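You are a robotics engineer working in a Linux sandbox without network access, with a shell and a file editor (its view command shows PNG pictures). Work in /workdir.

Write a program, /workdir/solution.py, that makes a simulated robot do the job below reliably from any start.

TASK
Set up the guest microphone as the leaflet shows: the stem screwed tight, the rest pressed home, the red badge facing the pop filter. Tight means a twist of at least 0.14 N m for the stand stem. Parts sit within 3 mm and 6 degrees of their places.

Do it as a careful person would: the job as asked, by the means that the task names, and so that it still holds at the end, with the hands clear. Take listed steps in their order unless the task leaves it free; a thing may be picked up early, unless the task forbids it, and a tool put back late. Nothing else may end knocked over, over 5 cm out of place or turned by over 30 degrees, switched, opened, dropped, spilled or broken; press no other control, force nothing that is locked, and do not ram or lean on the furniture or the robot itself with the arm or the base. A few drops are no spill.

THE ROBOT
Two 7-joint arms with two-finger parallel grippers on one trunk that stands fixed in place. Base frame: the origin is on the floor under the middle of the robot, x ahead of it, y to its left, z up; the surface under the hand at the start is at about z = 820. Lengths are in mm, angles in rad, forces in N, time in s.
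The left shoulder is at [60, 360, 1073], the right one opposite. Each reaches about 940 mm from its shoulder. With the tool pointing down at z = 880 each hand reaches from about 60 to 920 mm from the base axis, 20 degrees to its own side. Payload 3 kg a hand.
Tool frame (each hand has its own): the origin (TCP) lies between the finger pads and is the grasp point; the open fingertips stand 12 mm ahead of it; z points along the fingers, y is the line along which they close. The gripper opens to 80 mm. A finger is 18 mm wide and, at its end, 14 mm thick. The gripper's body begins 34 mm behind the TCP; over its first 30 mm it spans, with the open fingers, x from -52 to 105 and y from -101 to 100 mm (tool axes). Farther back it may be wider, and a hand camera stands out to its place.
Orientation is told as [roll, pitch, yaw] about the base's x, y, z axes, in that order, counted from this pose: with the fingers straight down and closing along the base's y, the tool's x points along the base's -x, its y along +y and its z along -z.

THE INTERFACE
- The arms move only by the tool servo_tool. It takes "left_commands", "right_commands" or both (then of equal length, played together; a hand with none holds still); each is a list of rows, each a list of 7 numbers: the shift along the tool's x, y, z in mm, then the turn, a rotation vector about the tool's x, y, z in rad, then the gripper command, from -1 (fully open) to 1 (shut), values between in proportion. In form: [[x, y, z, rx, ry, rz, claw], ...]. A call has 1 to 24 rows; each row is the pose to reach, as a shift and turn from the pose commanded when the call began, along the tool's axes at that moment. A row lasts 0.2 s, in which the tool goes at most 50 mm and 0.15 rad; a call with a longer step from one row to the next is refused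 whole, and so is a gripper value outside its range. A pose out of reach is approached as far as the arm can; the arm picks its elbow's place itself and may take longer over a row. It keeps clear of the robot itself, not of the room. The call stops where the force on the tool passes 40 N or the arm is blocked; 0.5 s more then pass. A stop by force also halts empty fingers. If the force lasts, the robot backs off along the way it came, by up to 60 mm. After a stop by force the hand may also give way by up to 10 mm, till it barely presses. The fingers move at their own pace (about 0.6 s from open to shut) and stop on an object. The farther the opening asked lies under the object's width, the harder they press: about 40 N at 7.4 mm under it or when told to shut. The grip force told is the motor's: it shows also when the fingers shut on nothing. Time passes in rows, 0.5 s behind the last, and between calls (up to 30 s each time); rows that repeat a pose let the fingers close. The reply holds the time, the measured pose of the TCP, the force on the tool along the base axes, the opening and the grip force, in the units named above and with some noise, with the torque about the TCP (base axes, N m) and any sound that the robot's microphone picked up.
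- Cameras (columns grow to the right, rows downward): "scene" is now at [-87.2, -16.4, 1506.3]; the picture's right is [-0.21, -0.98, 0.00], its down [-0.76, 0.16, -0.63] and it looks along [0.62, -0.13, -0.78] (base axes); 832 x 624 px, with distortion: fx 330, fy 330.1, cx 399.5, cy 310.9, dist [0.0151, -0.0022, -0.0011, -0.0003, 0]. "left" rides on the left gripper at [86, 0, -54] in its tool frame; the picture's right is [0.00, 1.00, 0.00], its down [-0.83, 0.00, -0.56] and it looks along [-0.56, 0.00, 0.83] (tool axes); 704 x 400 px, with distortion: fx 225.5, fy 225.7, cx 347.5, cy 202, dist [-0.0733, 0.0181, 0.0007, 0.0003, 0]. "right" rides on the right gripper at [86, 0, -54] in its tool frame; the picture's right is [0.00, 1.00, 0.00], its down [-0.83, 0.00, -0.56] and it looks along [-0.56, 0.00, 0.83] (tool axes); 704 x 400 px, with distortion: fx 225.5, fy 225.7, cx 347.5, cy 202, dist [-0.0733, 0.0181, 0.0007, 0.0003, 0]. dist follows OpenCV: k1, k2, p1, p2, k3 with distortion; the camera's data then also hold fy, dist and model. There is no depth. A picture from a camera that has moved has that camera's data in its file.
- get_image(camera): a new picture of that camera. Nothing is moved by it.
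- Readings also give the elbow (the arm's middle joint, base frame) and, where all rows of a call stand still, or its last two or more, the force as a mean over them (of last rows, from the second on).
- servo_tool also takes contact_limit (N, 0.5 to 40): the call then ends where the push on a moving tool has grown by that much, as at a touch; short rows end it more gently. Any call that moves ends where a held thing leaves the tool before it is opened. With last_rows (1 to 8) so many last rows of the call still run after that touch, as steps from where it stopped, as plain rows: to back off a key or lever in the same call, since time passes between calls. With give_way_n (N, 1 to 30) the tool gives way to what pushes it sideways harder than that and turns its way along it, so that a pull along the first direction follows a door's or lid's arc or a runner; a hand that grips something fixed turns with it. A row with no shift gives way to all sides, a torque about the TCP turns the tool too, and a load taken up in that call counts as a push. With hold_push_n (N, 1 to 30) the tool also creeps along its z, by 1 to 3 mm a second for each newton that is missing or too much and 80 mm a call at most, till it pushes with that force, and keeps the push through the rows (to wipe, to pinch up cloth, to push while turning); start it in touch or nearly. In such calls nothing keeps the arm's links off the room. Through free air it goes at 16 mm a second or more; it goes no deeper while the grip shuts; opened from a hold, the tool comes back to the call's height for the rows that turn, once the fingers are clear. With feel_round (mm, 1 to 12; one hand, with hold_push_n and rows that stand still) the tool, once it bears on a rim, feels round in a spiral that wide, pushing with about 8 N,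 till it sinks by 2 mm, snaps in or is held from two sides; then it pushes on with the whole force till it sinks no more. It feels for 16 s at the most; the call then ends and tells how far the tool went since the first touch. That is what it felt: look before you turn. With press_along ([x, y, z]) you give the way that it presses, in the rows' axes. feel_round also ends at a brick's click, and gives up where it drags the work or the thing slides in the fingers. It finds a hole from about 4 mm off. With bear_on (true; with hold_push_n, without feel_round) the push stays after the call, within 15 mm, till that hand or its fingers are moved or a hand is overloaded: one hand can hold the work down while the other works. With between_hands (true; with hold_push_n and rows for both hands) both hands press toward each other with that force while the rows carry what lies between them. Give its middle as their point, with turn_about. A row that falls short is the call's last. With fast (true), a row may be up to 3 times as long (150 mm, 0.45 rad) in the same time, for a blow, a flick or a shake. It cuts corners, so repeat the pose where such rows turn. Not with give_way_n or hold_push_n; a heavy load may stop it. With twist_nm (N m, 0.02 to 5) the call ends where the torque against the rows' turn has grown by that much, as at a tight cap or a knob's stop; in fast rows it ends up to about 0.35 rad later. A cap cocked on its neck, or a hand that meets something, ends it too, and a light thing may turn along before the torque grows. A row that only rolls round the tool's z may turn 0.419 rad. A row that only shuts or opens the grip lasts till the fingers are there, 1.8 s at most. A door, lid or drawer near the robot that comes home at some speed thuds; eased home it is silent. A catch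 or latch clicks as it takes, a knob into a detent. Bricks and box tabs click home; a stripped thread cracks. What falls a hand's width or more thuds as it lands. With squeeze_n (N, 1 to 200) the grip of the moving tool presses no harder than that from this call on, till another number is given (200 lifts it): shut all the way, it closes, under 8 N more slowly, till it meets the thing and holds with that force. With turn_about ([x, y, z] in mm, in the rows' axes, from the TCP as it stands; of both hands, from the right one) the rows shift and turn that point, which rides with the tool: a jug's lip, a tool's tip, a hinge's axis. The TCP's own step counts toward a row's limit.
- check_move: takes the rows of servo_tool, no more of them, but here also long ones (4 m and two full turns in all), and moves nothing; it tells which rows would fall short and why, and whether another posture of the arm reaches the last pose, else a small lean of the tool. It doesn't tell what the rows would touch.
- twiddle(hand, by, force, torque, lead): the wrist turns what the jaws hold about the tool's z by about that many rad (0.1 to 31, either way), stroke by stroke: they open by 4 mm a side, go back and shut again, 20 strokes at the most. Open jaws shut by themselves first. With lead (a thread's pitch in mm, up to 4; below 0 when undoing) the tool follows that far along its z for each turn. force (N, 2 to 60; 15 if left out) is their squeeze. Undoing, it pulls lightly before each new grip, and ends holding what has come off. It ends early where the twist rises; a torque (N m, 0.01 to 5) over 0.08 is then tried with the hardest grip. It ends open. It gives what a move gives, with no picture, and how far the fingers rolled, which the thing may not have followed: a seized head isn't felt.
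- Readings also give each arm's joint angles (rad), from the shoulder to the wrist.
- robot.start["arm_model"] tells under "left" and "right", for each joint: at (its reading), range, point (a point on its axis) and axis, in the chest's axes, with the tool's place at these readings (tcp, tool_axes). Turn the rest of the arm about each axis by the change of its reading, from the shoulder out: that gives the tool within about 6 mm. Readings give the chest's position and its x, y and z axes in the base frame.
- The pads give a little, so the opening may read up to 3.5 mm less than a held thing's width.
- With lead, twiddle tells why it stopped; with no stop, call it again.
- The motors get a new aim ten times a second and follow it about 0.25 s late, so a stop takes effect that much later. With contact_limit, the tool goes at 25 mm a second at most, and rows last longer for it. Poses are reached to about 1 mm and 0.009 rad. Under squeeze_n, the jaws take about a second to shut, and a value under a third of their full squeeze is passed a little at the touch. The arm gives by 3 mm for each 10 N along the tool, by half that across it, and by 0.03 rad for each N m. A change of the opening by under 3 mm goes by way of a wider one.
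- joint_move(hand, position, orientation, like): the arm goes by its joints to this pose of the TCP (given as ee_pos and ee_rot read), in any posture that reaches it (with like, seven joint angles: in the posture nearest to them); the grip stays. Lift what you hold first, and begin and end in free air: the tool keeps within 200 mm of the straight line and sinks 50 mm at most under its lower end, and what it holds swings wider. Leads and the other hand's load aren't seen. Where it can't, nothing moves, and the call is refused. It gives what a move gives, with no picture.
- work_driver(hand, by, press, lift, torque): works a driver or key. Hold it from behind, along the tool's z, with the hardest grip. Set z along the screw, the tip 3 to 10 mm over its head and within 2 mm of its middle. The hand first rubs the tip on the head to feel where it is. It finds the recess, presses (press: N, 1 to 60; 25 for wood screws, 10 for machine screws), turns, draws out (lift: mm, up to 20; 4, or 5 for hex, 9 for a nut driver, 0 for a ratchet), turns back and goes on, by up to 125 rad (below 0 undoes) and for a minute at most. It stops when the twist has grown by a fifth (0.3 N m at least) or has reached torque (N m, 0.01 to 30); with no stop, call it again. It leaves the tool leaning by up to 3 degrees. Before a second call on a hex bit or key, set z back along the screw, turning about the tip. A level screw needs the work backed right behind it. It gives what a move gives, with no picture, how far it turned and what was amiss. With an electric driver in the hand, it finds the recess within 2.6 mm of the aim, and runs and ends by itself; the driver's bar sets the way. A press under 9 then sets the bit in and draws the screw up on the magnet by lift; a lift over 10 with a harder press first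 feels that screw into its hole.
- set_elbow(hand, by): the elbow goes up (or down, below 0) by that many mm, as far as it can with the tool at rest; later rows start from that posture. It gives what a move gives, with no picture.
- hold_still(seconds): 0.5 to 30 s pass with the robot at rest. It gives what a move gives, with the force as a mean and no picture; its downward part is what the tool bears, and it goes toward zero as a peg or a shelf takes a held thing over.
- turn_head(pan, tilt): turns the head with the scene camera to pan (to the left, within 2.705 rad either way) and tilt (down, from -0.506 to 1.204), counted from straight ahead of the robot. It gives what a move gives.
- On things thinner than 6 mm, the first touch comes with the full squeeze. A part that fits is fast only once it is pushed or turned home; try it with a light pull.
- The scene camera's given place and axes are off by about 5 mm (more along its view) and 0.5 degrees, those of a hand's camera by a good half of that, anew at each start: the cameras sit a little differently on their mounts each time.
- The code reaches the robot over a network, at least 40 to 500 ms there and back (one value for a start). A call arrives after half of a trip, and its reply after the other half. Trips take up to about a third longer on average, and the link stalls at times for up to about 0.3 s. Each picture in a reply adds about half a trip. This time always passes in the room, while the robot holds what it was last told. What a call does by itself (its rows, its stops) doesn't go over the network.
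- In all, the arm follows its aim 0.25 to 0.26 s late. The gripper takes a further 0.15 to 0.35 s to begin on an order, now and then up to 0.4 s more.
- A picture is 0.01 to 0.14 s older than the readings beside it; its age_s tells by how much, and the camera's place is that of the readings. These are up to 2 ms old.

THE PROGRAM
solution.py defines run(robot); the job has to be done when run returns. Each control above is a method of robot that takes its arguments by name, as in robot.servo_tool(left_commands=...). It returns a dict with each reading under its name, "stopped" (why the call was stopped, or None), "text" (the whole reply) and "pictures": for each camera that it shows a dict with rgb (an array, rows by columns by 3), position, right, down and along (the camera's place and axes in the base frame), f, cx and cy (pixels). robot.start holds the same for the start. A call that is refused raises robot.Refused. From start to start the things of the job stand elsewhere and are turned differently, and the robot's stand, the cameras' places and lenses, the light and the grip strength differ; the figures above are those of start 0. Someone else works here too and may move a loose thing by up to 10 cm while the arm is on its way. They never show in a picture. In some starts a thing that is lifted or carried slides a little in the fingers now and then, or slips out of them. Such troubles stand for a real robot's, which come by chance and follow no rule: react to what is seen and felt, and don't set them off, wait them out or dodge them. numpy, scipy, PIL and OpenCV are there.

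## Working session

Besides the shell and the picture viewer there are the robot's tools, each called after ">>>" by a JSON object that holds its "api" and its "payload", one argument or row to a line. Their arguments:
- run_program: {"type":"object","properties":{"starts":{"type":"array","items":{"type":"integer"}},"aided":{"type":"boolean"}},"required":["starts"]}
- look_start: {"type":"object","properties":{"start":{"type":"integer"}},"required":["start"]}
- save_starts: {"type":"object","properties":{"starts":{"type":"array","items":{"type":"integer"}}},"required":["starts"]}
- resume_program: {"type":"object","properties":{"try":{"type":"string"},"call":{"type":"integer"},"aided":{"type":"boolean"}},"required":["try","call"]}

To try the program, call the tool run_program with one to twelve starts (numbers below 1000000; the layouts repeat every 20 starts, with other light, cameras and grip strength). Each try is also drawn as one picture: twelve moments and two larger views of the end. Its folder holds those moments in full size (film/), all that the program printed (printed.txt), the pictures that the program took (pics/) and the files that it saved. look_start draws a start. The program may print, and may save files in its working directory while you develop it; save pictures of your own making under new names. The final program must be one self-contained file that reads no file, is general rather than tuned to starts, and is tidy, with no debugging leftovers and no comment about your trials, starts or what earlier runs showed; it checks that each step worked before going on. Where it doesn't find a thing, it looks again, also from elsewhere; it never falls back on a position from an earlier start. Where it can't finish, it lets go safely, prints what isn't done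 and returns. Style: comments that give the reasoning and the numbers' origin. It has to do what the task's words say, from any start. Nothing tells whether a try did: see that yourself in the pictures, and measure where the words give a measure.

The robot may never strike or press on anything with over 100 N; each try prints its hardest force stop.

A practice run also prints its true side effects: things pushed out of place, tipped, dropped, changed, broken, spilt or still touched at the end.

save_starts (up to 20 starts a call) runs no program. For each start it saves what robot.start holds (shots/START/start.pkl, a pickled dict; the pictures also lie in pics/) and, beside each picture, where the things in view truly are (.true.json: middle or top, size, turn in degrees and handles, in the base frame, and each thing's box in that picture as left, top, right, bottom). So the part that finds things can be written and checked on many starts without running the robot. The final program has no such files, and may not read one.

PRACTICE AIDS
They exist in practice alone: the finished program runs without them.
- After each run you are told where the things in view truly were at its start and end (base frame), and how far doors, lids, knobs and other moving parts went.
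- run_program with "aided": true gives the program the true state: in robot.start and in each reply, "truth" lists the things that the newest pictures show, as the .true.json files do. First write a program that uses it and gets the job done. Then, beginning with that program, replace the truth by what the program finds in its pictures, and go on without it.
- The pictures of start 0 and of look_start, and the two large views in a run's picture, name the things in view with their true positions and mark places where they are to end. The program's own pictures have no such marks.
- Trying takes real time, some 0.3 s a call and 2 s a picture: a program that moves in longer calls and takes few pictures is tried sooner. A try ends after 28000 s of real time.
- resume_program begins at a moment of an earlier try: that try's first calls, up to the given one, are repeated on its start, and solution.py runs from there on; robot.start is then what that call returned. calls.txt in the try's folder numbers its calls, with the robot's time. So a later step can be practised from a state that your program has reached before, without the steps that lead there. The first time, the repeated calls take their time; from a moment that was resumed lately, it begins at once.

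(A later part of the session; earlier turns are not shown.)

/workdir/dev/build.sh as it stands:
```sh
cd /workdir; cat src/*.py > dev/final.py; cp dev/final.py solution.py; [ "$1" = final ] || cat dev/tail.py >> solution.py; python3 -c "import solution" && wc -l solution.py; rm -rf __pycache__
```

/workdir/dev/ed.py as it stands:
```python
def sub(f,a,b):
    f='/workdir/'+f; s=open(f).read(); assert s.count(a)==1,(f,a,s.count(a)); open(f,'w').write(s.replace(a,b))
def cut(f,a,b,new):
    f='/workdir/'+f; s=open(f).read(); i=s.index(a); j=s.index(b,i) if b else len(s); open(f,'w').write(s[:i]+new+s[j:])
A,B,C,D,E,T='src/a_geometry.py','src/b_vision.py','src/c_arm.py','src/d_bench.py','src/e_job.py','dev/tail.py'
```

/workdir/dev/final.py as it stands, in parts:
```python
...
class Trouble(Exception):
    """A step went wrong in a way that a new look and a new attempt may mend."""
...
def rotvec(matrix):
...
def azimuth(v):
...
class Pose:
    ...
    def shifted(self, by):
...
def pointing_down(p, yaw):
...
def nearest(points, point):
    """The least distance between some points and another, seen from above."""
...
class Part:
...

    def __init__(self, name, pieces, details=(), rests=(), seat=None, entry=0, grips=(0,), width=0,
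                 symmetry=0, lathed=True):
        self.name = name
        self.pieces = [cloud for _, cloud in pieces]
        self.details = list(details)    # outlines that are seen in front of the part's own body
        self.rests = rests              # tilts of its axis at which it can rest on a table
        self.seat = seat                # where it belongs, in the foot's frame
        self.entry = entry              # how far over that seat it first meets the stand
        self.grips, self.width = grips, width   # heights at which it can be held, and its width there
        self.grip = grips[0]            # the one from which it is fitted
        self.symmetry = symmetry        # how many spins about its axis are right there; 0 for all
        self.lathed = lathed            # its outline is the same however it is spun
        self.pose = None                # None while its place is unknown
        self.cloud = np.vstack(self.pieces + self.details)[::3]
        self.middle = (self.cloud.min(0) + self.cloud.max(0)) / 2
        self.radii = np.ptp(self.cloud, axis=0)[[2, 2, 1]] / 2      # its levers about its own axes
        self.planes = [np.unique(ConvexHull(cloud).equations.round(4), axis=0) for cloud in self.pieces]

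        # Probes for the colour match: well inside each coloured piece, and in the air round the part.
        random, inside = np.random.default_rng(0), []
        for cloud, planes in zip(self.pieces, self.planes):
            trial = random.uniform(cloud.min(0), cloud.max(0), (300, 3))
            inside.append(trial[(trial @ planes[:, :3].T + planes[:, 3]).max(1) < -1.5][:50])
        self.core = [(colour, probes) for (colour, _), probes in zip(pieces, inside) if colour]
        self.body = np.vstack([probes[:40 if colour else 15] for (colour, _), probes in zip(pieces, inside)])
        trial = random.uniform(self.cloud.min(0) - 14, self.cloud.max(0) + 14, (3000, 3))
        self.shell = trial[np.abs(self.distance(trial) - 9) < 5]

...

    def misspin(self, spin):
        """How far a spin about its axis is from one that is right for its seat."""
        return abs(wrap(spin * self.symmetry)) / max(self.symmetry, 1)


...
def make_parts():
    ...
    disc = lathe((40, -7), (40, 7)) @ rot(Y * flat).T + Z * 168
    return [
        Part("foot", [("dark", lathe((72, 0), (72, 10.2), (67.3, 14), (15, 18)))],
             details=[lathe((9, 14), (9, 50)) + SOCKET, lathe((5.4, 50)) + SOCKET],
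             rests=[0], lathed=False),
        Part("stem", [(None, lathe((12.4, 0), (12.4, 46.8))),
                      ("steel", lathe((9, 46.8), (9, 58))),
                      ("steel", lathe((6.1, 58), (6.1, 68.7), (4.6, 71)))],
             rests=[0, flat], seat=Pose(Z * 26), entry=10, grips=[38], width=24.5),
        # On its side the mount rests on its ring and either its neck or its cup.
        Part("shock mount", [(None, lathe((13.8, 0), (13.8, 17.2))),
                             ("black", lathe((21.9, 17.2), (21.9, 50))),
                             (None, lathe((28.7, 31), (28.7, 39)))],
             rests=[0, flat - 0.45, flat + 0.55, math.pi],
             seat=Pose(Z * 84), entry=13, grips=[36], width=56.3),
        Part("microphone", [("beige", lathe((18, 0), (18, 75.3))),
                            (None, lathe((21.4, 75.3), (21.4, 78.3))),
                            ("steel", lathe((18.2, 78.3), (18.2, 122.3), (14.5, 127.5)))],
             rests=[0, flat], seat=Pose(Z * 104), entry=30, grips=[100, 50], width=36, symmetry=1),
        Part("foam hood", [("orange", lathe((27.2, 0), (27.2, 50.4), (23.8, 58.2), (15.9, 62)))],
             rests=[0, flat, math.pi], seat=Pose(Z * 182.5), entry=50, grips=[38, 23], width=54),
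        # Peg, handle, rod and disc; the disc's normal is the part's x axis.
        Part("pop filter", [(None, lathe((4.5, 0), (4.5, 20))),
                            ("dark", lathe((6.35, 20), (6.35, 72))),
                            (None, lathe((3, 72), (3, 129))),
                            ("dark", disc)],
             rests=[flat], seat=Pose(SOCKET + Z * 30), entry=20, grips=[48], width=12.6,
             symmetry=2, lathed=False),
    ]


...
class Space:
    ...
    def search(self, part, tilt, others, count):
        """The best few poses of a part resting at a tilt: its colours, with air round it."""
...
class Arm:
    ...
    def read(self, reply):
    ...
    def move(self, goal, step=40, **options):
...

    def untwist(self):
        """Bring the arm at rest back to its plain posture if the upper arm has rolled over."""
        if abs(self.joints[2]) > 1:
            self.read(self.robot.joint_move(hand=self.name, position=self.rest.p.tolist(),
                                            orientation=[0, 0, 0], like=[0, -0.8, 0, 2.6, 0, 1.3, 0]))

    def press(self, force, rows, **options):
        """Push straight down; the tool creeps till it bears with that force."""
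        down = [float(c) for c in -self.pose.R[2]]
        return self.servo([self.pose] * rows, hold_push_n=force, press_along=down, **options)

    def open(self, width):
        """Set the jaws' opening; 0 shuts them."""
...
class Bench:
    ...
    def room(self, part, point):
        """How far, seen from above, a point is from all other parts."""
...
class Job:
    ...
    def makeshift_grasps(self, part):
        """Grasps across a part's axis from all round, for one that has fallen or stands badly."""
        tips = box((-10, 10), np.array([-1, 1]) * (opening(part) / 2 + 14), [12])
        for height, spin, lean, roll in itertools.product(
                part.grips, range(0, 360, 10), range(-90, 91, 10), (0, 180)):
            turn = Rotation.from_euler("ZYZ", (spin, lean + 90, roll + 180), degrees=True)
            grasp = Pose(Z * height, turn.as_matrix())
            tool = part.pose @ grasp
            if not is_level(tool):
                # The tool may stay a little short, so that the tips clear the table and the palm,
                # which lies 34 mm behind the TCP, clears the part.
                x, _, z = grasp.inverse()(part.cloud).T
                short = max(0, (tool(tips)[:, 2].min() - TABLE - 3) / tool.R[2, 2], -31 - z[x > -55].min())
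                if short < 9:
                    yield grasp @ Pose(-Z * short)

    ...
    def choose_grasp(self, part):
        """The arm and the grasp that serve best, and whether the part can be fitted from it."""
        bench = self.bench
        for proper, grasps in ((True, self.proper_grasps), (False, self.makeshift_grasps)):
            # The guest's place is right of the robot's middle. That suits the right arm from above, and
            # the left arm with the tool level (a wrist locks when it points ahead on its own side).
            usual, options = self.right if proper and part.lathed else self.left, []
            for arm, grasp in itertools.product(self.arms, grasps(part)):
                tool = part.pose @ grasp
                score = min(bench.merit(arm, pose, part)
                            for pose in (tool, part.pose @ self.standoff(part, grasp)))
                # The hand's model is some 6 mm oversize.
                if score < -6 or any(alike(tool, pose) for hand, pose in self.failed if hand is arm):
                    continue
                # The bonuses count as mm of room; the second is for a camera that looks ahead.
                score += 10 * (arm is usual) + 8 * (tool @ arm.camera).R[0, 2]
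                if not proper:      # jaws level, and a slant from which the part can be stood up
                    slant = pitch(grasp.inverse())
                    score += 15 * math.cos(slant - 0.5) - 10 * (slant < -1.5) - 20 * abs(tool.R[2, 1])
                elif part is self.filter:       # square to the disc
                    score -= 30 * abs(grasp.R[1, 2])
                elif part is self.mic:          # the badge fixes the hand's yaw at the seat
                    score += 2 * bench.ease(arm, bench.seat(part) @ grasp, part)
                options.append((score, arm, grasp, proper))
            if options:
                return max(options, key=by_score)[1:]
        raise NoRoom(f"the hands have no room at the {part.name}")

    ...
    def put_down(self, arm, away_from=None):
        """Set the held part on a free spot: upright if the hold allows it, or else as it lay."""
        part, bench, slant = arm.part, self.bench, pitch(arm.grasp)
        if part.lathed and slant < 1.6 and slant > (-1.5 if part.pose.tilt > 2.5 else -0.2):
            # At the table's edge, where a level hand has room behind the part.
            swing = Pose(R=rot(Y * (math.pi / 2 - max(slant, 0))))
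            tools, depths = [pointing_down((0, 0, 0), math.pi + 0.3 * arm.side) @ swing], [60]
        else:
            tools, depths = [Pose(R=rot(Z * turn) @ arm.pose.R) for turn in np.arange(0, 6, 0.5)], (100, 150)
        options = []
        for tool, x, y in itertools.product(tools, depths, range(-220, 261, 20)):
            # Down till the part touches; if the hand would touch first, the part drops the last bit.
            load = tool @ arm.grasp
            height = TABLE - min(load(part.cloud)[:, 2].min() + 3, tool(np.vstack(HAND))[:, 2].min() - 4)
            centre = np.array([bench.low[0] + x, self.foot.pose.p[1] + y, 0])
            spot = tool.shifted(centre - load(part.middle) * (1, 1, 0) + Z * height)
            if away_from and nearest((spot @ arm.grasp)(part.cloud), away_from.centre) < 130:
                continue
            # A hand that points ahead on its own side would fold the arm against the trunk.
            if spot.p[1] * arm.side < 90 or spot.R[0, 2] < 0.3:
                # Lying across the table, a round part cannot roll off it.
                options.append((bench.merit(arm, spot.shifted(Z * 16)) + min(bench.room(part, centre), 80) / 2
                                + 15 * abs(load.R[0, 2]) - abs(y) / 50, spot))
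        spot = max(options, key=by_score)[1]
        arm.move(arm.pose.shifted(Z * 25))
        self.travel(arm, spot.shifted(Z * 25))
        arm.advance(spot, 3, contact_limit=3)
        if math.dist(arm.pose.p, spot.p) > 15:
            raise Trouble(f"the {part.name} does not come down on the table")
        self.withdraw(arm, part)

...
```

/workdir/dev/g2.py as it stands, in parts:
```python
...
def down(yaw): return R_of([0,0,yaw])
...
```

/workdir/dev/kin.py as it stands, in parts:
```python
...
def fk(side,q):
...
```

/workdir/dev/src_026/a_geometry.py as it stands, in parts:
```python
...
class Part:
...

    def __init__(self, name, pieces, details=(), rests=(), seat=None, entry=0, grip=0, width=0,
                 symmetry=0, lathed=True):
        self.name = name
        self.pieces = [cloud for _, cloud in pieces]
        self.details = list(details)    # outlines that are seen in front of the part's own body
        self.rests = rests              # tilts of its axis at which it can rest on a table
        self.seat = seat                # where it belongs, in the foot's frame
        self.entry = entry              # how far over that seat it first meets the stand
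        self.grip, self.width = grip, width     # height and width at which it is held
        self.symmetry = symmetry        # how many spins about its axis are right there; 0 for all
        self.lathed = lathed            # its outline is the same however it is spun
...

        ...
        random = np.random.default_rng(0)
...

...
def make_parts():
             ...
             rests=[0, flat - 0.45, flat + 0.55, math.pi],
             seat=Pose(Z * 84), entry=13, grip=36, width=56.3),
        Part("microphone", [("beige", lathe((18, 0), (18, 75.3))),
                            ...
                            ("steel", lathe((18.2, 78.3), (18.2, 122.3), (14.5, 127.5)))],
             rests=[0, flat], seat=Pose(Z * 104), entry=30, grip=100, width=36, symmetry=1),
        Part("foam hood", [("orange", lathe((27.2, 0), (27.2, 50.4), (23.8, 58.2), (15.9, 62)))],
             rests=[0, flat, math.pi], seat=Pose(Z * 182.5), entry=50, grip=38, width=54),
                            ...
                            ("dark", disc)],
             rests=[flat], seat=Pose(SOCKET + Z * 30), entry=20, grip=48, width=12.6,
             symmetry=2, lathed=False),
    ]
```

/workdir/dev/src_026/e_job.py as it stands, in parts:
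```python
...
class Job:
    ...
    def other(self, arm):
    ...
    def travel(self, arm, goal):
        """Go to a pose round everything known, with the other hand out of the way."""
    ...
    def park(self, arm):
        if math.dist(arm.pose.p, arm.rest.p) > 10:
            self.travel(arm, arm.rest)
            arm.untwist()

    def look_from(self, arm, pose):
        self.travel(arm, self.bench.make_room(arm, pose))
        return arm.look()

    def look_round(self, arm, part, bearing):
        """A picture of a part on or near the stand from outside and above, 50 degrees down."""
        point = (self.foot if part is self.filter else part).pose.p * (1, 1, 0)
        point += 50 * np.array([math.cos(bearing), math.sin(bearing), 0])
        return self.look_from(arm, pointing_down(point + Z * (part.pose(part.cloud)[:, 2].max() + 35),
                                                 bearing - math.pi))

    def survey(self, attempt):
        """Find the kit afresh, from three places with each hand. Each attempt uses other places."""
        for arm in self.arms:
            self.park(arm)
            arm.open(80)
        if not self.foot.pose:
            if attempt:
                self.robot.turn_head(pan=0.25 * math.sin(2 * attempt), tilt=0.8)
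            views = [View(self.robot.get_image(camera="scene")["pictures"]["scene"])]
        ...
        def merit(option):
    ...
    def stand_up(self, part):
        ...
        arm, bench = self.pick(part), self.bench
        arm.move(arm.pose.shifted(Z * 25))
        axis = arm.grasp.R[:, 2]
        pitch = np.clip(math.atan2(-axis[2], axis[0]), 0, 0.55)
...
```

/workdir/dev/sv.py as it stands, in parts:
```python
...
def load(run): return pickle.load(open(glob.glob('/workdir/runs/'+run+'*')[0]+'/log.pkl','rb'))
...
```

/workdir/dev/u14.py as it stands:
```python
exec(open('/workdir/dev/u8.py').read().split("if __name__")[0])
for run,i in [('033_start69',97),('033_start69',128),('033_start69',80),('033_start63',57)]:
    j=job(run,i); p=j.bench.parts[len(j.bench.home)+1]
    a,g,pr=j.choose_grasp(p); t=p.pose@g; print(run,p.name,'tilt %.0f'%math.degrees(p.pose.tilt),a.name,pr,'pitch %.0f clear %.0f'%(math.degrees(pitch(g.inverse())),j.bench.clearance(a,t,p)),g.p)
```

>>> {"api": "resume_program", "payload": {
  "try": "033_start60",
  "call": 38,
  "aided": true
}}

```text
start 60: the program ran to its end; ended at 1212 s after 517 calls; force stops 0; side effects: none; picture: runs/034_start60/film.png
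truly, at the start (base frame, mm): guest microphone middle [403.0, -289.0, 884.0], turned -73.0 degrees; stand stem middle [358.0, -223.0, 855.0], turned -69.0 degrees; shock mount middle [526.0, -36.0, 845.0], turned -77.0 degrees; foam hood middle [414.0, -388.0, 851.0], turned 108.0 degrees; pop filter middle [462.0, 80.0, 827.0], turned -90.0 degrees; tumbler middle [700.0, 0.0, 1368.0], turned -90.0 degrees; spray bottle trigger middle [222.0, -645.0, 1045.0], turned to -0.0 degrees (shut 0.0, open 20.0); water jug middle [630.0, 230.0, 925.0], turned -90.0 degrees; leaflet middle [698.0, -130.0, 953.0], turned -91.0 degrees; on air switch middle [808.0, -515.0, 1120.0], turned to -0.0 degrees (shut 0.0, open 24.0); teaspoon middle [420.0, 220.0, 827.0], turned -5.0 degrees; microphone foot middle [470.0, -165.0, 845.0], turned -90.0 degrees; mug middle [315.0, -660.0, 867.0], turned 110.0 degrees; mug middle [430.0, 320.0, 867.0], turned 180.0 degrees; spray bottle middle [185.0, -645.0, 955.0], turned -180.0 degrees; script sheet middle [455.0, -720.0, 820.0], its own corners [[369.0, -815.0, 820.0], [516.0, -833.0, 821.0], [541.0, -625.0, 820.0], [394.0, -607.0, 820.0]], 100% lying open
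truly, at the end (base frame, mm): guest microphone middle [379.0, -46.0, 884.0], turned 80.0 degrees; stand stem middle [411.0, -270.0, 832.0], turned 39.0 degrees; shock mount middle [551.0, 7.0, 845.0], turned -77.0 degrees; foam hood middle [414.0, -388.0, 851.0], turned 108.0 degrees; pop filter middle [462.0, 80.0, 827.0], turned -90.0 degrees; mug middle [430.0, 320.0, 867.0], turned 180.0 degrees; spray bottle trigger middle [222.0, -645.0, 1045.0], turned to -0.0 degrees (shut 0.0, open 20.0); teaspoon middle [420.0, 220.0, 827.0], turned -5.0 degrees; kettle switch middle [563.0, 513.0, 858.0], turned to 0.0 degrees (shut 0.0, open 14.0); water jug middle [630.0, 230.0, 925.0], turned -90.0 degrees; microphone foot middle [470.0, -165.0, 845.0], turned -90.0 degrees; spray bottle middle [185.0, -645.0, 955.0], turned -180.0 degrees; kettle middle [660.0, 537.0, 934.0], turned -90.0 degrees; mug middle [315.0, -660.0, 867.0], turned 110.0 degrees; mug middle [730.0, 270.0, 1369.0], turned 140.0 degrees; kettle base plug middle [808.0, 380.0, 980.0], turned -90.0 degrees
truly, parts that move: spray bottle trigger turns from 0 (shut) to 20 (open) degrees: -0 at the start, -0 to -0 on the way, -0 at the end; on air switch turns from 0 (shut) to 24 (open) degrees: -0 at the start, -0 to -0 on the way, -0 at the end; kettle lid turns from 0 (shut) to 82 (open) degrees: -0 at the start, -0 to -0 on the way, -0 at the end; kettle switch turns from 0 (shut) to 14 (open) degrees: 0 at the start, 0 to 0 on the way, 0 at the end; cards drawer slides from 0 (shut) to 300 (open) mm: 0 at the start, 0 to 0 on the way, 0 at the end; cleaning drawer slides from 0 (shut) to 300 (open) mm: 0 at the start, 0 to 0 on the way, 0 at the end; stationery drawer slides from 0 (shut)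 to 300 (open) mm: 0 at the start, 0 to 0 on the way, 0 at the end
Trying again: the left hand was stopped on its way.
Trying again: the left hand was stopped on its way.
Trying again: the left hand was stopped on its way.
Trying again: the left hand was stopped on its way.
Trying again: the left hand was stopped on its way.
Trying again: the stem is not where it was.
Trying again: the left hand was stopped on its way.
Not fitted: stem, shock mount, microphone, foam hood, pop filter.
```

```bash
cd /workdir && grep -v "^          [a-z]" runs/034_start60/trace.txt | sed 's/  */ /g' | cut -c1-170 | head -48
```

```text
 100.6 survey #19 L5 edges -152 132 cams [ 89. 1.4 -56.3] [ 87.7 -0. -56.7]
 100.6 TROUBLE the hands have no room at the stem | stem T[431 -276 833] y-145 t90
 114.4 track microphone #21 L6 microphone at [ 403.3 -288.4 883.8] tilt 0.0 spin -0.0 T[403 -290 884] y-73 t0 sup 0.74 pres 0.94
 118.4 track microphone #24 L7 microphone at [ 402.7 -289.7 884. ] tilt 0.2 spin -161.2 T[403 -290 884] y-73 t0 sup 0.80 pres 0.94
 123.8 track microphone #27 L8 microphone at [ 402.7 -289.6 884. ] tilt 0.2 spin -163.0 T[403 -290 884] y-73 t0 sup 0.82 pres 0.64
 129.6 pick microphone #31 L8 True right yaw 11 pitch 90 w 35.9 g 25 clear 50
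 141.1 #36 servo_t r contact=3 [377.8, -44.7, 920.1] y163 w 35.9 | stopped in row 9 (right hand): touch
 143.7 put_down right #38 L8 [377.9 -44.3 982.7]
 177.6 survey #55 L14 edges -152 132 cams [ 89. 1.4 -56.3] [ 87.7 -0. -56.7]
 188.5 track stem #58 L15 stem at [ 431.1 -274.4 832.4] tilt 90.0 spin 105.9 T[431 -276 833] y-145 t90 sup 0.40 pres 0.99
 193.2 track stem #61 L16 stem at [ 430.7 -274.1 832.4] tilt 90.0 spin 113.7 T[431 -276 833] y-145 t90 sup 0.36 pres 0.77
 197.9 pick stem #64 L16 MAKESHIFT right yaw -66 pitch -10 w 23.9 g 25 clear 15
 215.9 #72 set_elb r by=300 [374.8, 36.9, 903.6] y-145 w 23.8 | right hand out of reach, approached as far as the arm can: row 1
 221.2 put_down right #75 L16 [325.1 49.5 879.4]
 262.4 survey #95 L22 edges -152 132 cams [ 89. 1.4 -56.3] [ 87.7 -0. -56.7]
 286.1 track stem #100 L23 stem at [466.8 6.9 832.4] tilt 90.0 spin 22.5 T[468 6 833] y72 t90 sup 0.67 pres 0.97
 292.7 track stem #105 L24 stem at [466.8 6.9 832.5] tilt 90.0 spin -15.9 T[468 6 833] y72 t90 sup 0.74 pres 0.99
 295.7 pick stem #107 L24 MAKESHIFT left yaw -18 pitch 10 w 23.9 g 25 clear -3
 304.9 #111 set_elb l by=300 [400.2, 24.7, 1000.1] y-163 w 23.9 | left hand out of reach, approached as far as the arm can: row 1
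 310.0 #113 servo_t l [379.0, -182.9, 1015.7] y-163 w 23.9 | left hand out of reach, approached as far as the arm can: row 6 (row 6: the arm would meet the other arm; sho
 310.0 TROUBLE the left hand was stopped on its way | 
 330.8 let_go #119 L24 
 337.1 #122 set_elb l by=300 [378.9, 378.3, 1141.5] y-0 w 46.8 | left hand out of reach, approached as far as the arm can: row 1
 341.0 #123 joint_m l positio=[380.0, 380.0, 1140.0] orienta=[0, 0, 0] like=[0, -0.8, 0, 2.6, 0, 1.3, 0] [433.6, 293.6, 1120.3] y-28 w 46.8 | the left wrist leant on some
 360.7 #133 set_elb l by=300 [378.5, 379.2, 1140.1] y0 w 79.6 | left hand out of reach, approached as far as the arm can: row 1
 367.5 #134 joint_m l positio=[380.0, 380.0, 1140.0] orienta=[0, 0, 0] like=[0, -0.8, 0, 2.6, 0, 1.3, 0] [380.2, 380.1, 1139.9] y-0 w 79.6 | 
 377.2 survey #140 L30 edges -152 132 cams [ 89. 1.4 -56.3] [ 87.7 -0. -56.7]
 401.9 track stem #145 L31 stem at [467.9 9.2 832.4] tilt 90.0 spin -28.8 T[469 8 833] y72 t90 sup 0.85 pres 0.91
 408.5 track stem #150 L32 stem at [468.1 9.3 832.5] tilt 90.0 spin -20.1 T[469 8 833] y72 t90 sup 0.73 pres 0.89
 413.2 pick stem #153 L32 MAKESHIFT left yaw -18 pitch -0 w 23.6 g 25 clear 8
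 425.2 #158 set_elb l by=300 [394.4, 24.8, 1019.4] y-4 w 23.6 | left hand out of reach, approached as far as the arm can: row 1
 427.8 #159 servo_t l [378.2, -206.1, 1007.1] y40 w 23.6 | left hand out of reach, approached as far as the arm can: row 7 (row 7: the arm would meet the other arm; short
 427.8 TROUBLE the left hand was stopped on its way | 
 429.0 #160 servo_t l contact=10 [378.3, -206.0, 1007.3] y30 w 23.6 | left hand out of reach, approached as far as the arm can: row 1 (row 1: the arm would meet the other
 430.1 #161 servo_t l contact=10 [378.4, -206.0, 1007.3] y30 w 23.6 | left hand out of reach, approached as far as the arm can: row 1 (row 1: the arm would meet the other
 431.2 #162 servo_t l contact=10 [378.4, -206.0, 1007.3] y30 w 23.6 | left hand out of reach, approached as far as the arm can: row 1 (row 1: the arm would meet the other
 432.2 #163 servo_t l contact=10 [378.4, -206.0, 1007.3] y30 w 23.6 | left hand out of reach, approached as far as the arm can: row 1 (row 1: the arm would meet the other
 433.2 #164 servo_t l contact=10 [378.4, -206.0, 1007.3] y31 w 23.6 | left hand out of reach, approached as far as the arm can: row 1 (row 1: the arm would meet the other
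 455.3 let_go #170 L32 
 461.3 #173 set_elb l by=300 [378.9, 381.5, 1140.6] y-0 w 46.8 | left hand out of reach, approached as far as the arm can: row 1
 487.8 survey #188 L38 edges -152 132 cams [ 89. 1.4 -56.3] [ 87.7 -0. -56.7]
 512.5 track stem #193 L39 stem at [468.1 8. 832.4] tilt 90.0 spin 166.7 T[470 7 832] y71 t90 sup 0.78 pres 0.90
 519.3 track stem #198 L40 stem at [468.1 8.1 832.4] tilt 90.0 spin -32.8 T[470 7 832] y71 t90 sup 0.82 pres 0.90
 525.1 pick stem #202 L40 MAKESHIFT left yaw -19 pitch 0 w 23.5 g 25 clear 7
 534.4 #206 set_elb l by=300 [399.8, 25.0, 999.1] y-163 w 23.5 | left hand out of reach, approached as far as the arm can: row 1
 540.1 #208 servo_t l [381.0, -205.2, 1005.7] y151 w 23.5 | left hand out of reach, approached as far as the arm can: row 7 (row 7: the arm would meet the other arm; shor
 540.1 TROUBLE the left hand was stopped on its way | 
 541.3 #209 servo_t l contact=10 [381.2, -204.4, 1005.6] y136 w 23.5 | left hand out of reach, approached as far as the arm can: row 1 (row 1: the arm would meet the othe
```

```bash
cd /workdir && awk '$2 ~ /^#(6[5-9]|7[0-7])$/' runs/034_start60/all.txt | sed 's/  */ /g' | cut -c1-210; grep -h "put_down" runs/02[5-9]*/trace.txt runs/03*/trace.txt | wc -l; python3 - <<'E'
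import glob,re
for f in sorted(glob.glob('/workdir/runs/02[6-9]*/trace.txt')+glob.glob('/workdir/runs/03*/trace.txt')):
    L=open(f).read().split('\n')
    for i,l in enumerate(L):
        m=re.search(r'pick (stem|shock mount|microphone) .*MAKESHIFT (\w+) yaw \S+ pitch (\S+)',l)
        if m:
            rest=L[i+1:i+25]; pd=[k for k,x in enumerate(rest) if 'put_down' in x]
            nx=[x for x in rest[pd[0]:] if re.match(r' +'+m[1]+' at',x)] if pd else []
            if pd: print(f[14:26],m[1][:5],m[2][0],m[3],'->',nx[0].split()[-1] if nx else '?',end=' | ')
E
```

```text
 199.1 #65 servo_tool right [430.1, -273.4, 862.2] [ 0. 10. -66.] [-0.1 -0. 0.3 2.8 0.4 0.5 1. ] [128.5, -343.2, 1390.0] 23.9 24.4 [-0.2, 0.9, -0.2] 
 200.7 #66 servo_tool right [427.7, -271.5, 942.1] [ -0. 10. -66.] [-0.1 -0.3 0.3 2.7 0.4 0.8 1. ] [51.7, -331.8, 1397.2] 23.9 24.8 [0.0, 0.3, 0.2] 
 205.6 #67 servo_tool right [409.5, -101.5, 980.8] [ 1. -3. 92.] [ 0.4 -0.2 0.3 2.6 0.2 0.8 -1.1] [59.8, -336.6, 1399.2] 23.8 24.8 [-0.2, 0.4, 0.0] 
 208.2 #68 servo_tool right [399.1, -25.9, 1000.3] [ 0. -0. 163.] [ 0.5 -0.1 0.3 2.4 0. 0.9 -2.1] [84.6, -322.1, 1396.8] 23.8 24.9 [-0.1, -0.3, -0.6] 
 211.5 #69 servo_tool right [393.4, -24.4, 1020.6] [-118. 90. 45.] [ 0.4 0.1 0.8 2.5 -1.6 1.6 -0.5] [115.1, -269.4, 1383.7] 23.8 24.1 [-0.3, 0.4, 0.3] 
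 212.8 #70 servo_tool right [375.5, 36.5, 983.0] [132. 90. -65.] [ 0.5 0.4 0.9 2.3 -1.7 1.9 -0.5] [187.3, -218.2, 1336.5] 23.8 24.7 [-0.6, 0.4, -0.8] 
 214.0 #71 servo_tool right [374.4, 36.5, 903.8] [127. 90. -70.] [ 0.6 0.7 0.7 2.3 -1.8 2. -0.4] [226.1, -178.8, 1286.4] 23.8 24.7 [0.3, 0.6, -0.6] 
 215.9 #72 set_elbow right by=300 [374.8, 36.9, 903.6] [ 53. 90. -145.] [ 1.1 0.5 0.2 2.3 -1.6 1.7 -0.4] [142.7, -150.2, 1308.7] 23.8 24.3 [0.7, 0.1, -1.1] right hand out of reach, approached as far as the arm 
 218.6 #73 servo_tool right contact=3 [374.1, 34.3, 879.5] [-87. 90. 76.] [ 1.1 0.6 0.2 2.2 -1.6 1.7 -0.3] [148.2, -137.3, 1297.9] 23.8 24.7 [0.0, 0.3, -0.4] 
 220.0 #74 servo_tool right [374.6, 35.0, 879.8] [-83. 90. 80.] [ 1.1 0.6 0.2 2.2 -1.6 1.7 -0.3] [148.2, -137.3, 1297.9] 46.9 0.1 [0.1, -0.2, -0.1] 
 221.2 #75 servo_tool right [325.1, 49.5, 879.4] [-77. 90. 86.] [ 1.2 0.6 0.2 2.2 -1.5 1.7 -0.3] [126.7, -129.6, 1294.7] 46.9 0.1 [-0.2, 0.7, -0.2] 
 223.1 #76 servo_tool left [378.2, 379.0, 1137.3] [-0. 0. -0.] [-0.2 -0.8 0.1 2.6 0.1 1.3 -0.1] [-98.1, 320.8, 1356.0] 80.0 0.1 [0.3, 0.8, 0.2] 
 224.5 #77 servo_tool right [325.8, 47.9, 938.7] [-36. 90. 127.] [ 1.2 0.4 0.3 2.3 -1.5 1.7 -0.4] [115.5, -167.3, 1328.1] 46.9 0.0 [0.5, -0.8, 0.3] 
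21
030_start32/ micro l 10 -> t0 | 032_start43/ micro r 20 -> t0 | 033_start63/ micro r 10 -> t0 | 033_start69/ micro l -10 -> t0 | 034_start60/ stem r -10 -> t90 | 034_start60/ stem r -10 -> t90 | 034_start60/ stem l -30 -> t90 | 034_start60/ stem l -30 -> t90 | 
```

```bash
cd /workdir && awk '$2 ~ /^#(10[89]|11[0-9]|12[0-4])$/' runs/034_start60/all.txt | sed 's/  */ /g; s/left hand out of reach, approached as far as the arm can/OOR/' | cut -c1-330; grep -l "joint_m" runs/0[23]*/trace.txt | tr '\n' ' '; grep -h "joint_m" runs/0[23]*/trace.txt | grep -c leant;  grep -h "joint_m" runs/0[23]*/trace.txt | wc -l
```

```text
 296.7 #108 servo_tool left [463.4, 7.2, 860.4] [ 0. -10. -18.] [-0.2 0.4 0.8 2.3 -0.9 0.5 1.1] [255.1, 331.6, 1335.8] 23.9 24.5 [1.1, -0.1, -0.6] 
 298.2 #109 servo_tool left [463.1, 8.2, 940.9] [ 0. -10. -18.] [-0.4 0.2 1.2 2.4 -0.5 0.6 0.8] [193.3, 340.8, 1369.8] 23.9 25.2 [0.9, -0.1, -1.2] 
 302.8 #110 servo_tool left [400.3, 24.6, 1000.1] [ 0. 0. -163.] [-0.9 0.8 1.8 2.3 -0.8 1.2 -1.4] [254.9, 468.7, 1308.8] 23.9 24.8 [0.3, 0.0, -0.8] 
 304.9 #111 set_elbow left by=300 [400.2, 24.7, 1000.1] [ 0. -0. -163.] [-1.5 0.2 2.3 2.4 -0.2 0.9 -1.9] [123.8, 361.2, 1392.7] 23.9 24.9 [-0.7, -0.1, -0.3] OOR: row 1
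 307.8 #112 servo_tool left [394.8, 26.2, 1020.2] [ -0. 80. -163.] [-1.3 0. 2.4 2.5 -1.5 1.4 -0.6] [95.7, 293.2, 1392.0] 23.9 24.9 [-0.2, 0.1, -0.7] 
 310.0 #113 servo_tool left [379.0, -182.9, 1015.7] [ -0. 80. -163.] [-1.2 -0.6 2.4 1.9 -1.1 1.2 -0.9] [23.1, 131.0, 1301.3] 23.9 25.2 [-0.6, -0.2, -0.2] OOR: row 6 (row 6: the arm would meet the other arm; short by 12.0 mm and 0.0 rad)
 319.2 #114 servo_tool left contact=10 [459.4, 1.0, 958.4] [ 4. -13. -25.] [-1.5 -0.1 2.2 2.4 -0.1 0.5 0.4] [116.7, 273.7, 1380.7] 23.9 24.8 [0.0, 0.3, -0.8] 
 320.5 #115 servo_tool left contact=10 [463.9, 6.8, 957.1] [ 0. -10. -18.] [-1.5 -0.1 2.2 2.4 0. 0.6 0.4] [117.9, 273.3, 1381.4] 23.9 25.4 [-1.0, -0.7, -1.2] 
 324.6 #116 servo_tool left contact=10 [464.9, 10.1, 876.0] [ 0. -10. -18.] [-1.7 -0.3 2.4 2.4 0.3 0.4 0.2] [129.7, 207.4, 1353.1] 23.9 24.9 [0.1, -0.2, -1.2] 
 327.5 #117 servo_tool left contact=4 [463.5, 7.9, 838.0] [ 0. -10. -18.] [-1.8 -0.4 2.6 2.4 0.5 0.3 0.1] [140.8, 183.8, 1329.6] 23.9 24.8 [-0.3, -0.6, -0.6] 
 329.1 #118 servo_tool left [463.3, 7.7, 838.2] [ 0. -10. -18.] [-1.8 -0.4 2.6 2.4 0.5 0.3 0.1] [140.8, 183.8, 1329.6] 46.8 0.2 [0.1, -0.4, 0.3] 
 330.8 #119 servo_tool left [450.7, 12.5, 906.5] [ 0. -10. -18.] [-1.5 -0.2 2.3 2.4 0.2 0.4 0.3] [119.2, 240.3, 1372.3] 46.8 0.0 [0.5, 0.2, 0.7] 
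 332.1 #120 servo_tool left [451.3, 12.0, 966.1] [ 0. -10. -18.] [-1.4 -0. 2.1 2.4 -0.1 0.6 0.5] [119.0, 298.7, 1389.0] 46.8 0.1 [0.3, -0.3, -0.1] 
 335.2 #121 servo_tool left [379.1, 378.8, 1141.1] [-1. 0. -0.] [-2.2 1.1 2.5 2.5 -0.6 1.6 0.5] [-46.4, 587.2, 1278.8] 46.8 0.2 [-0.5, 1.1, 0.5] 
 337.1 #122 set_elbow left by=300 [378.9, 378.3, 1141.5] [-0. 0. -0.] [-2.8 0.8 2.9 2.6 -0.2 1.4 0.1] [-96.4, 436.5, 1350.1] 46.8 0.0 [0.0, -0.5, 1.1] OOR: row 1
 341.0 #123 joint_move left positio=[380.0, 380.0, 1140.0] orienta=[0, 0, 0] like=[0, -0.8, 0, 2.6, 0, 1.3, 0] [433.6, 293.6, 1120.3] [-17. 27. -28.] [-1.9 0.4 2.1 2.1 -0.1 1.7 -0. ] [97.8, 461.0, 1380.1] 46.8 0.0 [0.3, -0.1, 0.0] the left wrist leant on something, up to 36 N stopped (left hand): the arm was blocked; the command
 342.4 #124 servo_tool left [433.7, 293.6, 1120.3] [-17. 27. -28.] [-1.9 0.4 2.1 2.1 -0.1 1.7 -0. ] [99.5, 460.7, 1379.3] 79.6 0.0 [-0.5, 0.2, 0.0] 
runs/027_start107/trace.txt runs/028_start112/trace.txt runs/028_start115/trace.txt runs/030_start26/trace.txt runs/030_start29/trace.txt runs/034_start60/trace.txt 2
10
```

```bash
cd /workdir && for f in $(grep -l joint_m runs/0[23]*/trace.txt); do d=$(dirname $f); echo $d $(grep -c INJECT $f); grep -B1 joint_move $d/all.txt | sed 's/  */ /g; s/left hand out of reach, approached as far as the arm can/OOR/; s/positio=.*1.3, 0\] //' | cut -c1-200 | grep -v '^--'; done
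```

```text
runs/027_start107 5
 460.8 #269 set_elbow left by=300 [379.0, 381.8, 1140.2] [ 0. -0. 0.] [-2.8 0.8 2.9 2.6 -0.2 1.4 0.1] [-98.4, 435.1, 1349.1] 79.9 0.1 [-0.5, -0.3, 0.3] OOR: row 1
 466.8 #270 joint_move left [380.1, 380.0, 1140.0] [-0. 0. -0.] [-0. -0.8 -0. 2.6 -0. 1.3 -0. ] [-97.4, 360.2, 1358.5] 79.9 0.0 [-0.4, -0.4, 0.4] 
 587.1 #346 set_elbow left by=300 [378.0, 381.8, 1137.5] [0. 0. 0.] [-2.8 0.8 2.9 2.6 -0.2 1.4 0.1] [-98.5, 436.0, 1347.6] 80.1 0.0 [-0.7, -0.1, -0.5] OOR: row 1
 592.9 #347 joint_move left [380.0, 379.8, 1140.0] [-0. -0. -0.] [-0. -0.8 -0. 2.6 -0. 1.3 -0. ] [-101.1, 358.8, 1356.7] 80.1 0.1 [-0.5, -0.7, 0.7] 
runs/028_start112 1
 694.9 #339 set_elbow left by=300 [378.9, 379.9, 1140.5] [-0. -0. 0.] [-2.8 0.8 2.8 2.6 -0.2 1.4 0.2] [-97.3, 452.0, 1346.1] 79.9 0.1 [-0.9, -0.1, 0.1] OOR: row 1
 701.7 #340 joint_move left [380.0, 380.3, 1140.4] [ 0. -0. 0.] [-0. -0.8 -0. 2.6 -0. 1.3 -0. ] [-99.0, 358.7, 1357.2] 79.9 0.0 [0.1, 0.2, 0.0] 
runs/028_start115 1
 386.5 #198 set_elbow right by=300 [378.2, -377.8, 1139.8] [-0. 0. 0.] [-2.8 0.8 2.9 2.6 -0.2 1.4 0.2] [-98.9, -435.5, 1347.7] 80.3 0.0 [0.7, -0.1, -0.5] right hand out of reach, approached as far as 
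 391.0 #199 joint_move right [346.5, -324.1, 1119.0] [21. 53. 43.] [-0.8 -0.3 0.9 2.2 -0. 2.1 -0.6] [74.5, -285.5, 1389.6] 80.3 0.1 [0.3, 0.4, -0.1] the right wrist leant on something, up to 29 N stop
runs/030_start26 0
 490.5 #236 set_elbow left by=300 [378.2, 380.4, 1141.9] [ 0. -0. -0.] [-2.8 0.8 2.8 2.6 -0.2 1.4 0.2] [-99.5, 437.1, 1346.8] 79.9 0.0 [0.0, -1.0, 0.6] OOR: row 1
 497.0 #237 joint_move left [380.1, 379.9, 1140.5] [ 0. -0. -0.] [-0. -0.8 -0. 2.6 -0. 1.3 -0. ] [-100.4, 363.0, 1357.0] 79.9 0.1 [0.5, 0.3, 0.9] 
runs/030_start29 0
 692.5 #344 set_elbow left by=300 [379.6, 379.1, 1140.8] [ 0. 0. -0.] [-2.8 0.8 2.9 2.6 -0.2 1.4 0.1] [-96.9, 433.2, 1351.0] 34.6 0.1 [0.4, -0.5, 1.2] OOR: row 1
 698.6 #345 joint_move left [379.9, 379.9, 1140.1] [0. 0. 0.] [-0. -0.8 -0. 2.6 -0. 1.3 -0. ] [-98.8, 358.7, 1359.9] 34.6 0.0 [0.1, 0.3, 0.6] 
runs/034_start60 0
 337.1 #122 set_elbow left by=300 [378.9, 378.3, 1141.5] [-0. 0. -0.] [-2.8 0.8 2.9 2.6 -0.2 1.4 0.1] [-96.4, 436.5, 1350.1] 46.8 0.0 [0.0, -0.5, 1.1] OOR: row 1
 341.0 #123 joint_move left [433.6, 293.6, 1120.3] [-17. 27. -28.] [-1.9 0.4 2.1 2.1 -0.1 1.7 -0. ] [97.8, 461.0, 1380.1] 46.8 0.0 [0.3, -0.1, 0.0] the left wrist leant on something, up to 36 N stoppe
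 360.7 #133 set_elbow left by=300 [378.5, 379.2, 1140.1] [-0. -0. 0.] [-2.7 0.8 2.7 2.6 -0.3 1.4 0.2] [-91.4, 467.5, 1339.1] 79.6 0.0 [-0.2, 0.2, 0.5] OOR: row 1
 367.5 #134 joint_move left [380.2, 380.1, 1139.9] [-0. 0. -0.] [-0. -0.8 -0. 2.6 -0. 1.3 -0. ] [-101.1, 359.4, 1361.8] 79.6 0.0 [0.1, -0.6, -0.4] 
 576.7 #226 set_elbow left by=300 [380.3, 382.7, 1141.5] [ 0. 0. -0.] [-2.8 0.8 2.8 2.6 -0.2 1.4 0.2] [-95.4, 447.6, 1349.2] 46.8 0.2 [0.0, -1.0, 1.2] OOR: row 1
 583.2 #227 joint_move left [379.6, 379.4, 1140.1] [0. 0. 0.] [-0. -0.8 -0. 2.6 -0. 1.3 -0. ] [-99.1, 357.3, 1355.3] 46.8 0.2 [0.0, -0.3, 0.0] 
 799.2 #324 set_elbow left by=300 [381.0, 380.6, 1140.4] [0. 0. 0.] [-2.7 0.8 2.8 2.6 -0.3 1.4 0.2] [-92.9, 457.6, 1346.4] 46.6 0.0 [-0.1, 0.3, 0.0] OOR: row 1
 805.8 #325 joint_move left [379.6, 380.2, 1140.0] [0. 0. 0.] [-0. -0.8 -0. 2.6 -0. 1.3 -0. ] [-100.5, 358.8, 1359.6] 46.6 0.1 [0.0, 0.0, 0.6] 
```

```bash
cd /workdir && head -c 1500 dev/kin.py; python3 - <<'E'
import pickle,numpy as np
s=pickle.load(open('/workdir/shots/0/start.pkl','rb')); m=s['arm_model']['left']
print(type(m), m if not isinstance(m,dict) else {k:(v if k!='joints' else [(j['at'],j['range']) for j in v]) for k,v in m.items()})
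E
```

```text
exec(open('/workdir/src/a_geometry.py').read())
import pickle
np.set_printoptions(precision=2,suppress=True,linewidth=200)
M=pickle.load(open('/workdir/shots/0/start.pkl','rb'))['arm_model']
def fk(side,q):
    m=M[side]; T=Pose(); ax=[];pt=[]
    for a,p,q0,qq in zip(m['axis'],m['point'],m['at'],q):
        a=np.array(a)/np.linalg.norm(a); p=np.array(p)+Z*1073
        ax.append(T.R@a); pt.append(T(p)); T=T@Pose().turned(a*(qq-q0),p)
    return T@Pose(np.array(m['tcp'])+Z*1073,rot(rotvec(np.array(m['tool_axes']).T))),np.array(ax),np.array(pt)
def ik(side,q,goal):
    q=np.array(q,float)
    for _ in range(30):
        T,ax,pt=fk(side,q); J=np.r_[np.cross(ax,T.p-pt).T/300,ax.T]; e=np.r_[(goal.p-T.p)/300,rotvec(goal.R@T.R.T)]
        J[:,2]=0; q[2]*=0.5
        q+=np.linalg.solve(J.T@J+1e-4*np.eye(7),J.T@e).clip(-.3,.3)
        if np.abs(e).max()<1e-3 and abs(q[2])<1e-2: break
    return q,np.abs(e).max()
def line(a,b,n=12):
    r=rotvec(a.R.T@b.R); return [Pose(a.p+(b.p-a.p)*t,a.R@rot(r*t)) for t in np.arange(1,n+1)/n]
if __name__=='__main__':
  for side,s,heads in(('left',1,(0,-1.57,0.5)),('right',-1,(0,-0.5,1.57))):
    lo,hi=np.array(M[side]['range']).T
    for h in heads:
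      for fx,fy in((420,-65),(470,-165),(570,-115),(720,-65)):
        out=[]
        for z,al in((890,0.35),(930,0),(1100,0)):
            H=np.array([math.cos(h),math.sin(h),0]); p=np.array([fx-30,fy,z]); sh=np.array([60,360*s,0]); lat=np.cross(Z,H); lat*=np.sign(lat@(sh-p))
            a=pointing_down(<class 'dict'> {'at': [0.53896, 0.09879, 0.12322, 1.77291, -0.01257, 1.27077, 0.66532], 'range': [[-2.86234, 2.86234], [-1.72788, 1.72788], [-2.86234, 2.86234], [0.10472, 3.03687], [-2.86234, 2.86234], [-0.57596, 3.12414], [-3.64774, 2.07694]], 'point': [[60.0, 360.0, 0.0], [60.0, 360.0, 0.0], [86.7, 344.0, 314.5], [151.5, 293.5, 306.4], [459.9, 52.8, 271.7], [459.9, 52.8, 271.7], [529.1, -1.5, 164.7]], 'axis': [[0.0, 0.0, -1.0], [0.5133, 0.8582, 0.0], [-0.0846, 0.0506, -0.9951], [0.6143, 0.7889, -0.0121], [-0.7515, 0.5898, 0.2956], [0.6173, 0.7867, -0.0001], [0.0001, 0.0, 1.0]], 'slides': [False, False, False, False, False, False, False], 'tcp': [529.1, -1.5, 64.7], 'tool_axes': [[-1.0, 0.0, 0.0001], [0.0, 1.0, 0.0], [-0.0001, 0.0, -1.0]]}
```

```bash
cd /workdir && cat > dev/u15.py <<'E'
exec(open('/workdir/dev/kin.py').read().split("if __name__")[0])
def solve(q,goal,q3):
    q=np.array(q,float); q[2]=q3
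    for _ in range(200):
        T,ax,pt=fk('left',q); J=np.r_[np.cross(ax,T.p-pt).T/300,ax.T]; e=np.r_[(goal.p-T.p)/300,rotvec(goal.R@T.R.T)]
        J[:,2]=0; q+=np.linalg.solve(J.T@J+1e-4*np.eye(7),J.T@e).clip(-.2,.2)
    return q,np.abs(e).max()
for p in [(380,380,1140),(380,0,1140),(380,-50,1140),(380,-90,1140),(330,-100,1140),(400,50,1140),(300,0,1140),(450,100,1140)]:
    g=pointing_down(p,0); az=azimuth(g.p-np.array([60,360,0]))
    b,e1=solve([-az,-0.3,0,2.3,0,1.3,0],g,0); a,e2=solve([-az-2.8,0.3,2.8,2.3,0,1.3,0],g,2.8)
    P=[fk('left',a+(b-a)*t)[0] for t in np.linspace(0,1,21)]
    W=np.array([T(-300*Z) for T in P]); C=np.array([T.p for T in P])
    print(p,a,b,'%.3f %.3f'%(e1,e2),'wrist x',W[:,0].min().round(),W[:,0].max().round(),'tcp',C.min(0).round(),C.max(0).round())
# from the rest to the rest, as logged
a=np.array([-2.8,0.8,2.9,2.6,-0.2,1.4,0.1]); b=np.array([0,-0.8,0,2.6,0,1.3,0])
for t in np.linspace(0,1,7): T=fk('left',a+(b-a)*t)[0]; print(T.p.round(),T(-300*Z).round())
E
python3 dev/u15.py
```

```text
(380, 380, 1140) [-2.76  0.82  2.8   2.57 -0.25  1.37  0.19] [-0.06 -0.77  0.    2.58  0.    1.33 -0.06] 0.000 0.000 wrist x 380.0 546.0 tcp [336. 339. 900.] [ 387.  414. 1140.]
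(380, 0, 1140) [-1.92  0.26  2.8   2.16 -0.09  1.23  0.92] [ 0.84 -0.24  0.    2.16  0.    1.22  0.84] 0.000 0.000 wrist x 379.0 427.0 tcp [ 379.   -6. 1022.] [ 384.    0. 1140.]
(380, -50, 1140) [-1.87  0.13  2.8   2.03 -0.05  1.23  0.94] [ 0.91 -0.12  0.    2.03  0.    1.23  0.91] 0.000 0.000 wrist x 378.0 406.0 tcp [ 380.  -54. 1074.] [ 382.  -50. 1140.]
(380, -90, 1140) [-1.84  0.03  2.8   1.92 -0.01  1.25  0.96] [ 0.95 -0.03  0.    1.92  0.    1.25  0.95] 0.000 0.000 wrist x 379.0 386.0 tcp [ 380.  -92. 1125.] [ 381.  -90. 1140.]
(330, -100, 1140) [-1.75  0.09  2.8   1.99 -0.03  1.24  1.06] [ 1.04 -0.08  0.    1.99  0.    1.24  1.04] 0.000 0.000 wrist x 327.0 346.0 tcp [ 330. -104. 1095.] [ 332. -100. 1140.]
(400, 50, 1140) [-2.02  0.33  2.8   2.22 -0.11  1.23  0.84] [ 0.74 -0.31  0.    2.22  0.    1.23  0.74] 0.000 0.000 wrist x 400.0 462.0 tcp [395.  42. 997.] [ 406.   52. 1140.]
(300, 0, 1140) [-1.77  0.42  2.8   2.3  -0.14  1.24  1.11] [ 0.98 -0.39  0.    2.3   0.    1.23  0.98] 0.000 0.000 wrist x 296.0 354.0 tcp [288. -10. 969.] [ 309.    8. 1140.]
(450, 100, 1140) [-2.17  0.3   2.8   2.2  -0.11  1.23  0.68] [ 0.59 -0.28  0.    2.2   0.    1.23  0.59] 0.000 0.000 wrist x 450.0 516.0 tcp [ 448.   93. 1007.] [ 456.  102. 1140.]
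[ 365.  355. 1126.] [ 384.  344. 1425.]
[ 363.  323. 1012.] [ 491.  349. 1282.]
[334. 326. 923.] [ 532.  327. 1148.]
[324. 365. 896.] [ 538.  325. 1103.]
[351. 396. 943.] [ 528.  322. 1174.]
[ 381.  388. 1041.] [ 471.  314. 1317.]
[ 380.  360. 1142.] [ 368.  360. 1442.]
```

```bash
cd /workdir && python3 - <<'E'
exec(open('dev/ed.py').read())
cut(C,'    def untwist(self):','    def press(','')
sub(E,'''            self.travel(arm, arm.rest)
            arm.untwist()
''','''            self.travel(arm, arm.rest)

    def untwist(self, arm):
        """Bring an arm back to its plain posture if the upper arm has rolled over.

        By the arm's model the upper arm stands upright at this spot, 550 mm from the shoulder, so
        it turns back about its own axis and the hand does not swing out.
        """
        if abs(arm.joints[2]) > 1:
            self.travel(arm, pointing_down([380, -90 * arm.side, 1180], 0))
            with contextlib.suppress(self.robot.Refused):
                arm.read(self.robot.joint_move(hand=arm.name, position=arm.pose.p.tolist(),
                                               orientation=[0, 0, 0], like=[0.95, 0, 0, 1.8, 0, 1.3, 0.95]))
            self.park(arm)
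''')
sub(E,'''            self.park(arm)
            arm.open(80)
''','''            self.park(arm)
            arm.open(80)
        for arm in self.arms:
            self.untwist(arm)
''')
# holds, and whether a part can be stood up
sub(A,'''seat=None, entry=0, grips=(0,), width=0,
                 symmetry=0, lathed=True):''','''seat=None, entry=0, grip=0, width=0,
                 holds=(), symmetry=0, lathed=True):''')
sub(A,'''        self.grips, self.width = grips, width   # heights at which it can be held, and its width there
        self.grip = grips[0]            # the one from which it is fitted
''','''        self.grip, self.width = grip, width     # height and width at which it is held for fitting
        self.holds = holds or [grip]    # heights of that width at which it is held to stand it up
''')
sub(A,'entry=10, grips=[38], width=24.5)','entry=10, grip=38, width=24.5, holds=[42])')
sub(A,'entry=13, grips=[36],','entry=13, grip=36,')
sub(A,'entry=30, grips=[100, 50], width=36, symmetry=1)','entry=30, grip=100, width=36,\n             holds=[100, 50], symmetry=1)')
sub(A,'entry=50, grips=[38, 23], width=54)','entry=50, grip=38, width=54,\n             holds=[38, 23])')
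sub(A,'entry=20, grips=[48],','entry=20, grip=48,')
sub(A,'''    def misspin(self, spin):''','''    def can_be_stood(self, slant):
        """Whether a tool that holds it at this slant can stand it up, or tip it over if upside down.

        A level wrist meets the table with its TCP 55 mm over it. A broad part bears the short drop
        from there; the slender stem would topple, so it takes a tool that slants down.
        """
        least = -1.5 if self.pose.tilt > 2.5 else -0.2 if self.width > 30 else 0.12
        return self.lathed and least < slant < 1.6

    def misspin(self, spin):''')
sub(E,'part.grips, range(0, 360, 10)','part.holds, range(0, 360, 10)')
sub(E,'''                    score += 15 * math.cos(slant - 0.5) - 10 * (slant < -1.5) - 20 * abs(tool.R[2, 1])
''','''                    score += 15 * (part.can_be_stood(slant) + math.cos(slant - 0.5)) - 20 * abs(tool.R[2, 1])
''')
sub(E,'''        if part.lathed and slant < 1.6 and slant > (-1.5 if part.pose.tilt > 2.5 else -0.2):
''','''        if part.can_be_stood(slant):
''')
cut(E,'            if away_from and nearest','        arm.move(arm.pose.shifted(Z * 25))\n        self.travel(arm, spot','''            if away_from and nearest((spot @ arm.grasp)(part.cloud), away_from.centre) < 130:
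                continue
            # A hand that points ahead would fold the arm against the trunk on its own side, and
            # meet the parked hand far over on the other.
            if spot.R[0, 2] < 0.3 or -140 < spot.p[1] * arm.side < 90:
                # Lying across the table, a round part cannot roll off it.
                options.append((bench.merit(arm, spot.shifted(Z * 16)) + min(bench.room(part, centre), 80) / 2
                                + 15 * abs(load.R[0, 2]) - abs(y) / 50, spot))
        if not options:
            raise Trouble(f"there is no free spot for the {part.name}")
        spot = max(options, key=by_score)[1]
''')
E
sh dev/build.sh; awk 'length>110{print FILENAME": "FNR": "length}' src/*.py; sed -i "s/^for run,i in .*/for run,i in [('033_start69',97),('033_start69',80),('034_start60',14),('034_start60',22),('034_start60',60)]:/" dev/u14.py; python3 dev/u14.py; sed -n '/def put_down/,/def measure_held/p' src/e_job.py | head -16
```

```text
1527 solution.py
033_start69 foam hood tilt 179 left False pitch -60 clear 17 [-0.  -1.3 20.8]
033_start69 foam hood tilt 91 right False pitch 20 clear 13 [ 3.7  0.6 39.4]
034_start60 stem tilt 90 right False pitch -10 clear 12 [-4.2  0.  41.3]
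034_start60 stem tilt 10 right True pitch 90 clear -5 [ 0.  0. 38.]
034_start60 stem tilt 0 right True pitch 90 clear 42 [ 0.  0. 38.]
    def put_down(self, arm, away_from=None):
        """Set the held part on a free spot: upright if the hold allows it, or else as it lay."""
        part, bench, slant = arm.part, self.bench, pitch(arm.grasp)
        if part.can_be_stood(slant):
            # At the table's edge, where a level hand has room behind the part.
            swing = Pose(R=rot(Y * (math.pi / 2 - max(slant, 0))))
            tools, depths = [pointing_down((0, 0, 0), math.pi + 0.3 * arm.side) @ swing], [60]
        else:
            tools, depths = [Pose(R=rot(Z * turn) @ arm.pose.R) for turn in np.arange(0, 6, 0.5)], (100, 150)
        options = []
        for tool, x, y in itertools.product(tools, depths, range(-220, 261, 20)):
            # Down till the part touches; if the hand would touch first, the part drops the last bit.
            load = tool @ arm.grasp
            height = TABLE - min(load(part.cloud)[:, 2].min() + 3, tool(np.vstack(HAND))[:, 2].min() - 4)
            centre = np.array([bench.low[0] + x, self.foot.pose.p[1] + y, 0])
            spot = tool.shifted(centre - load(part.middle) * (1, 1, 0) + Z * height)
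```

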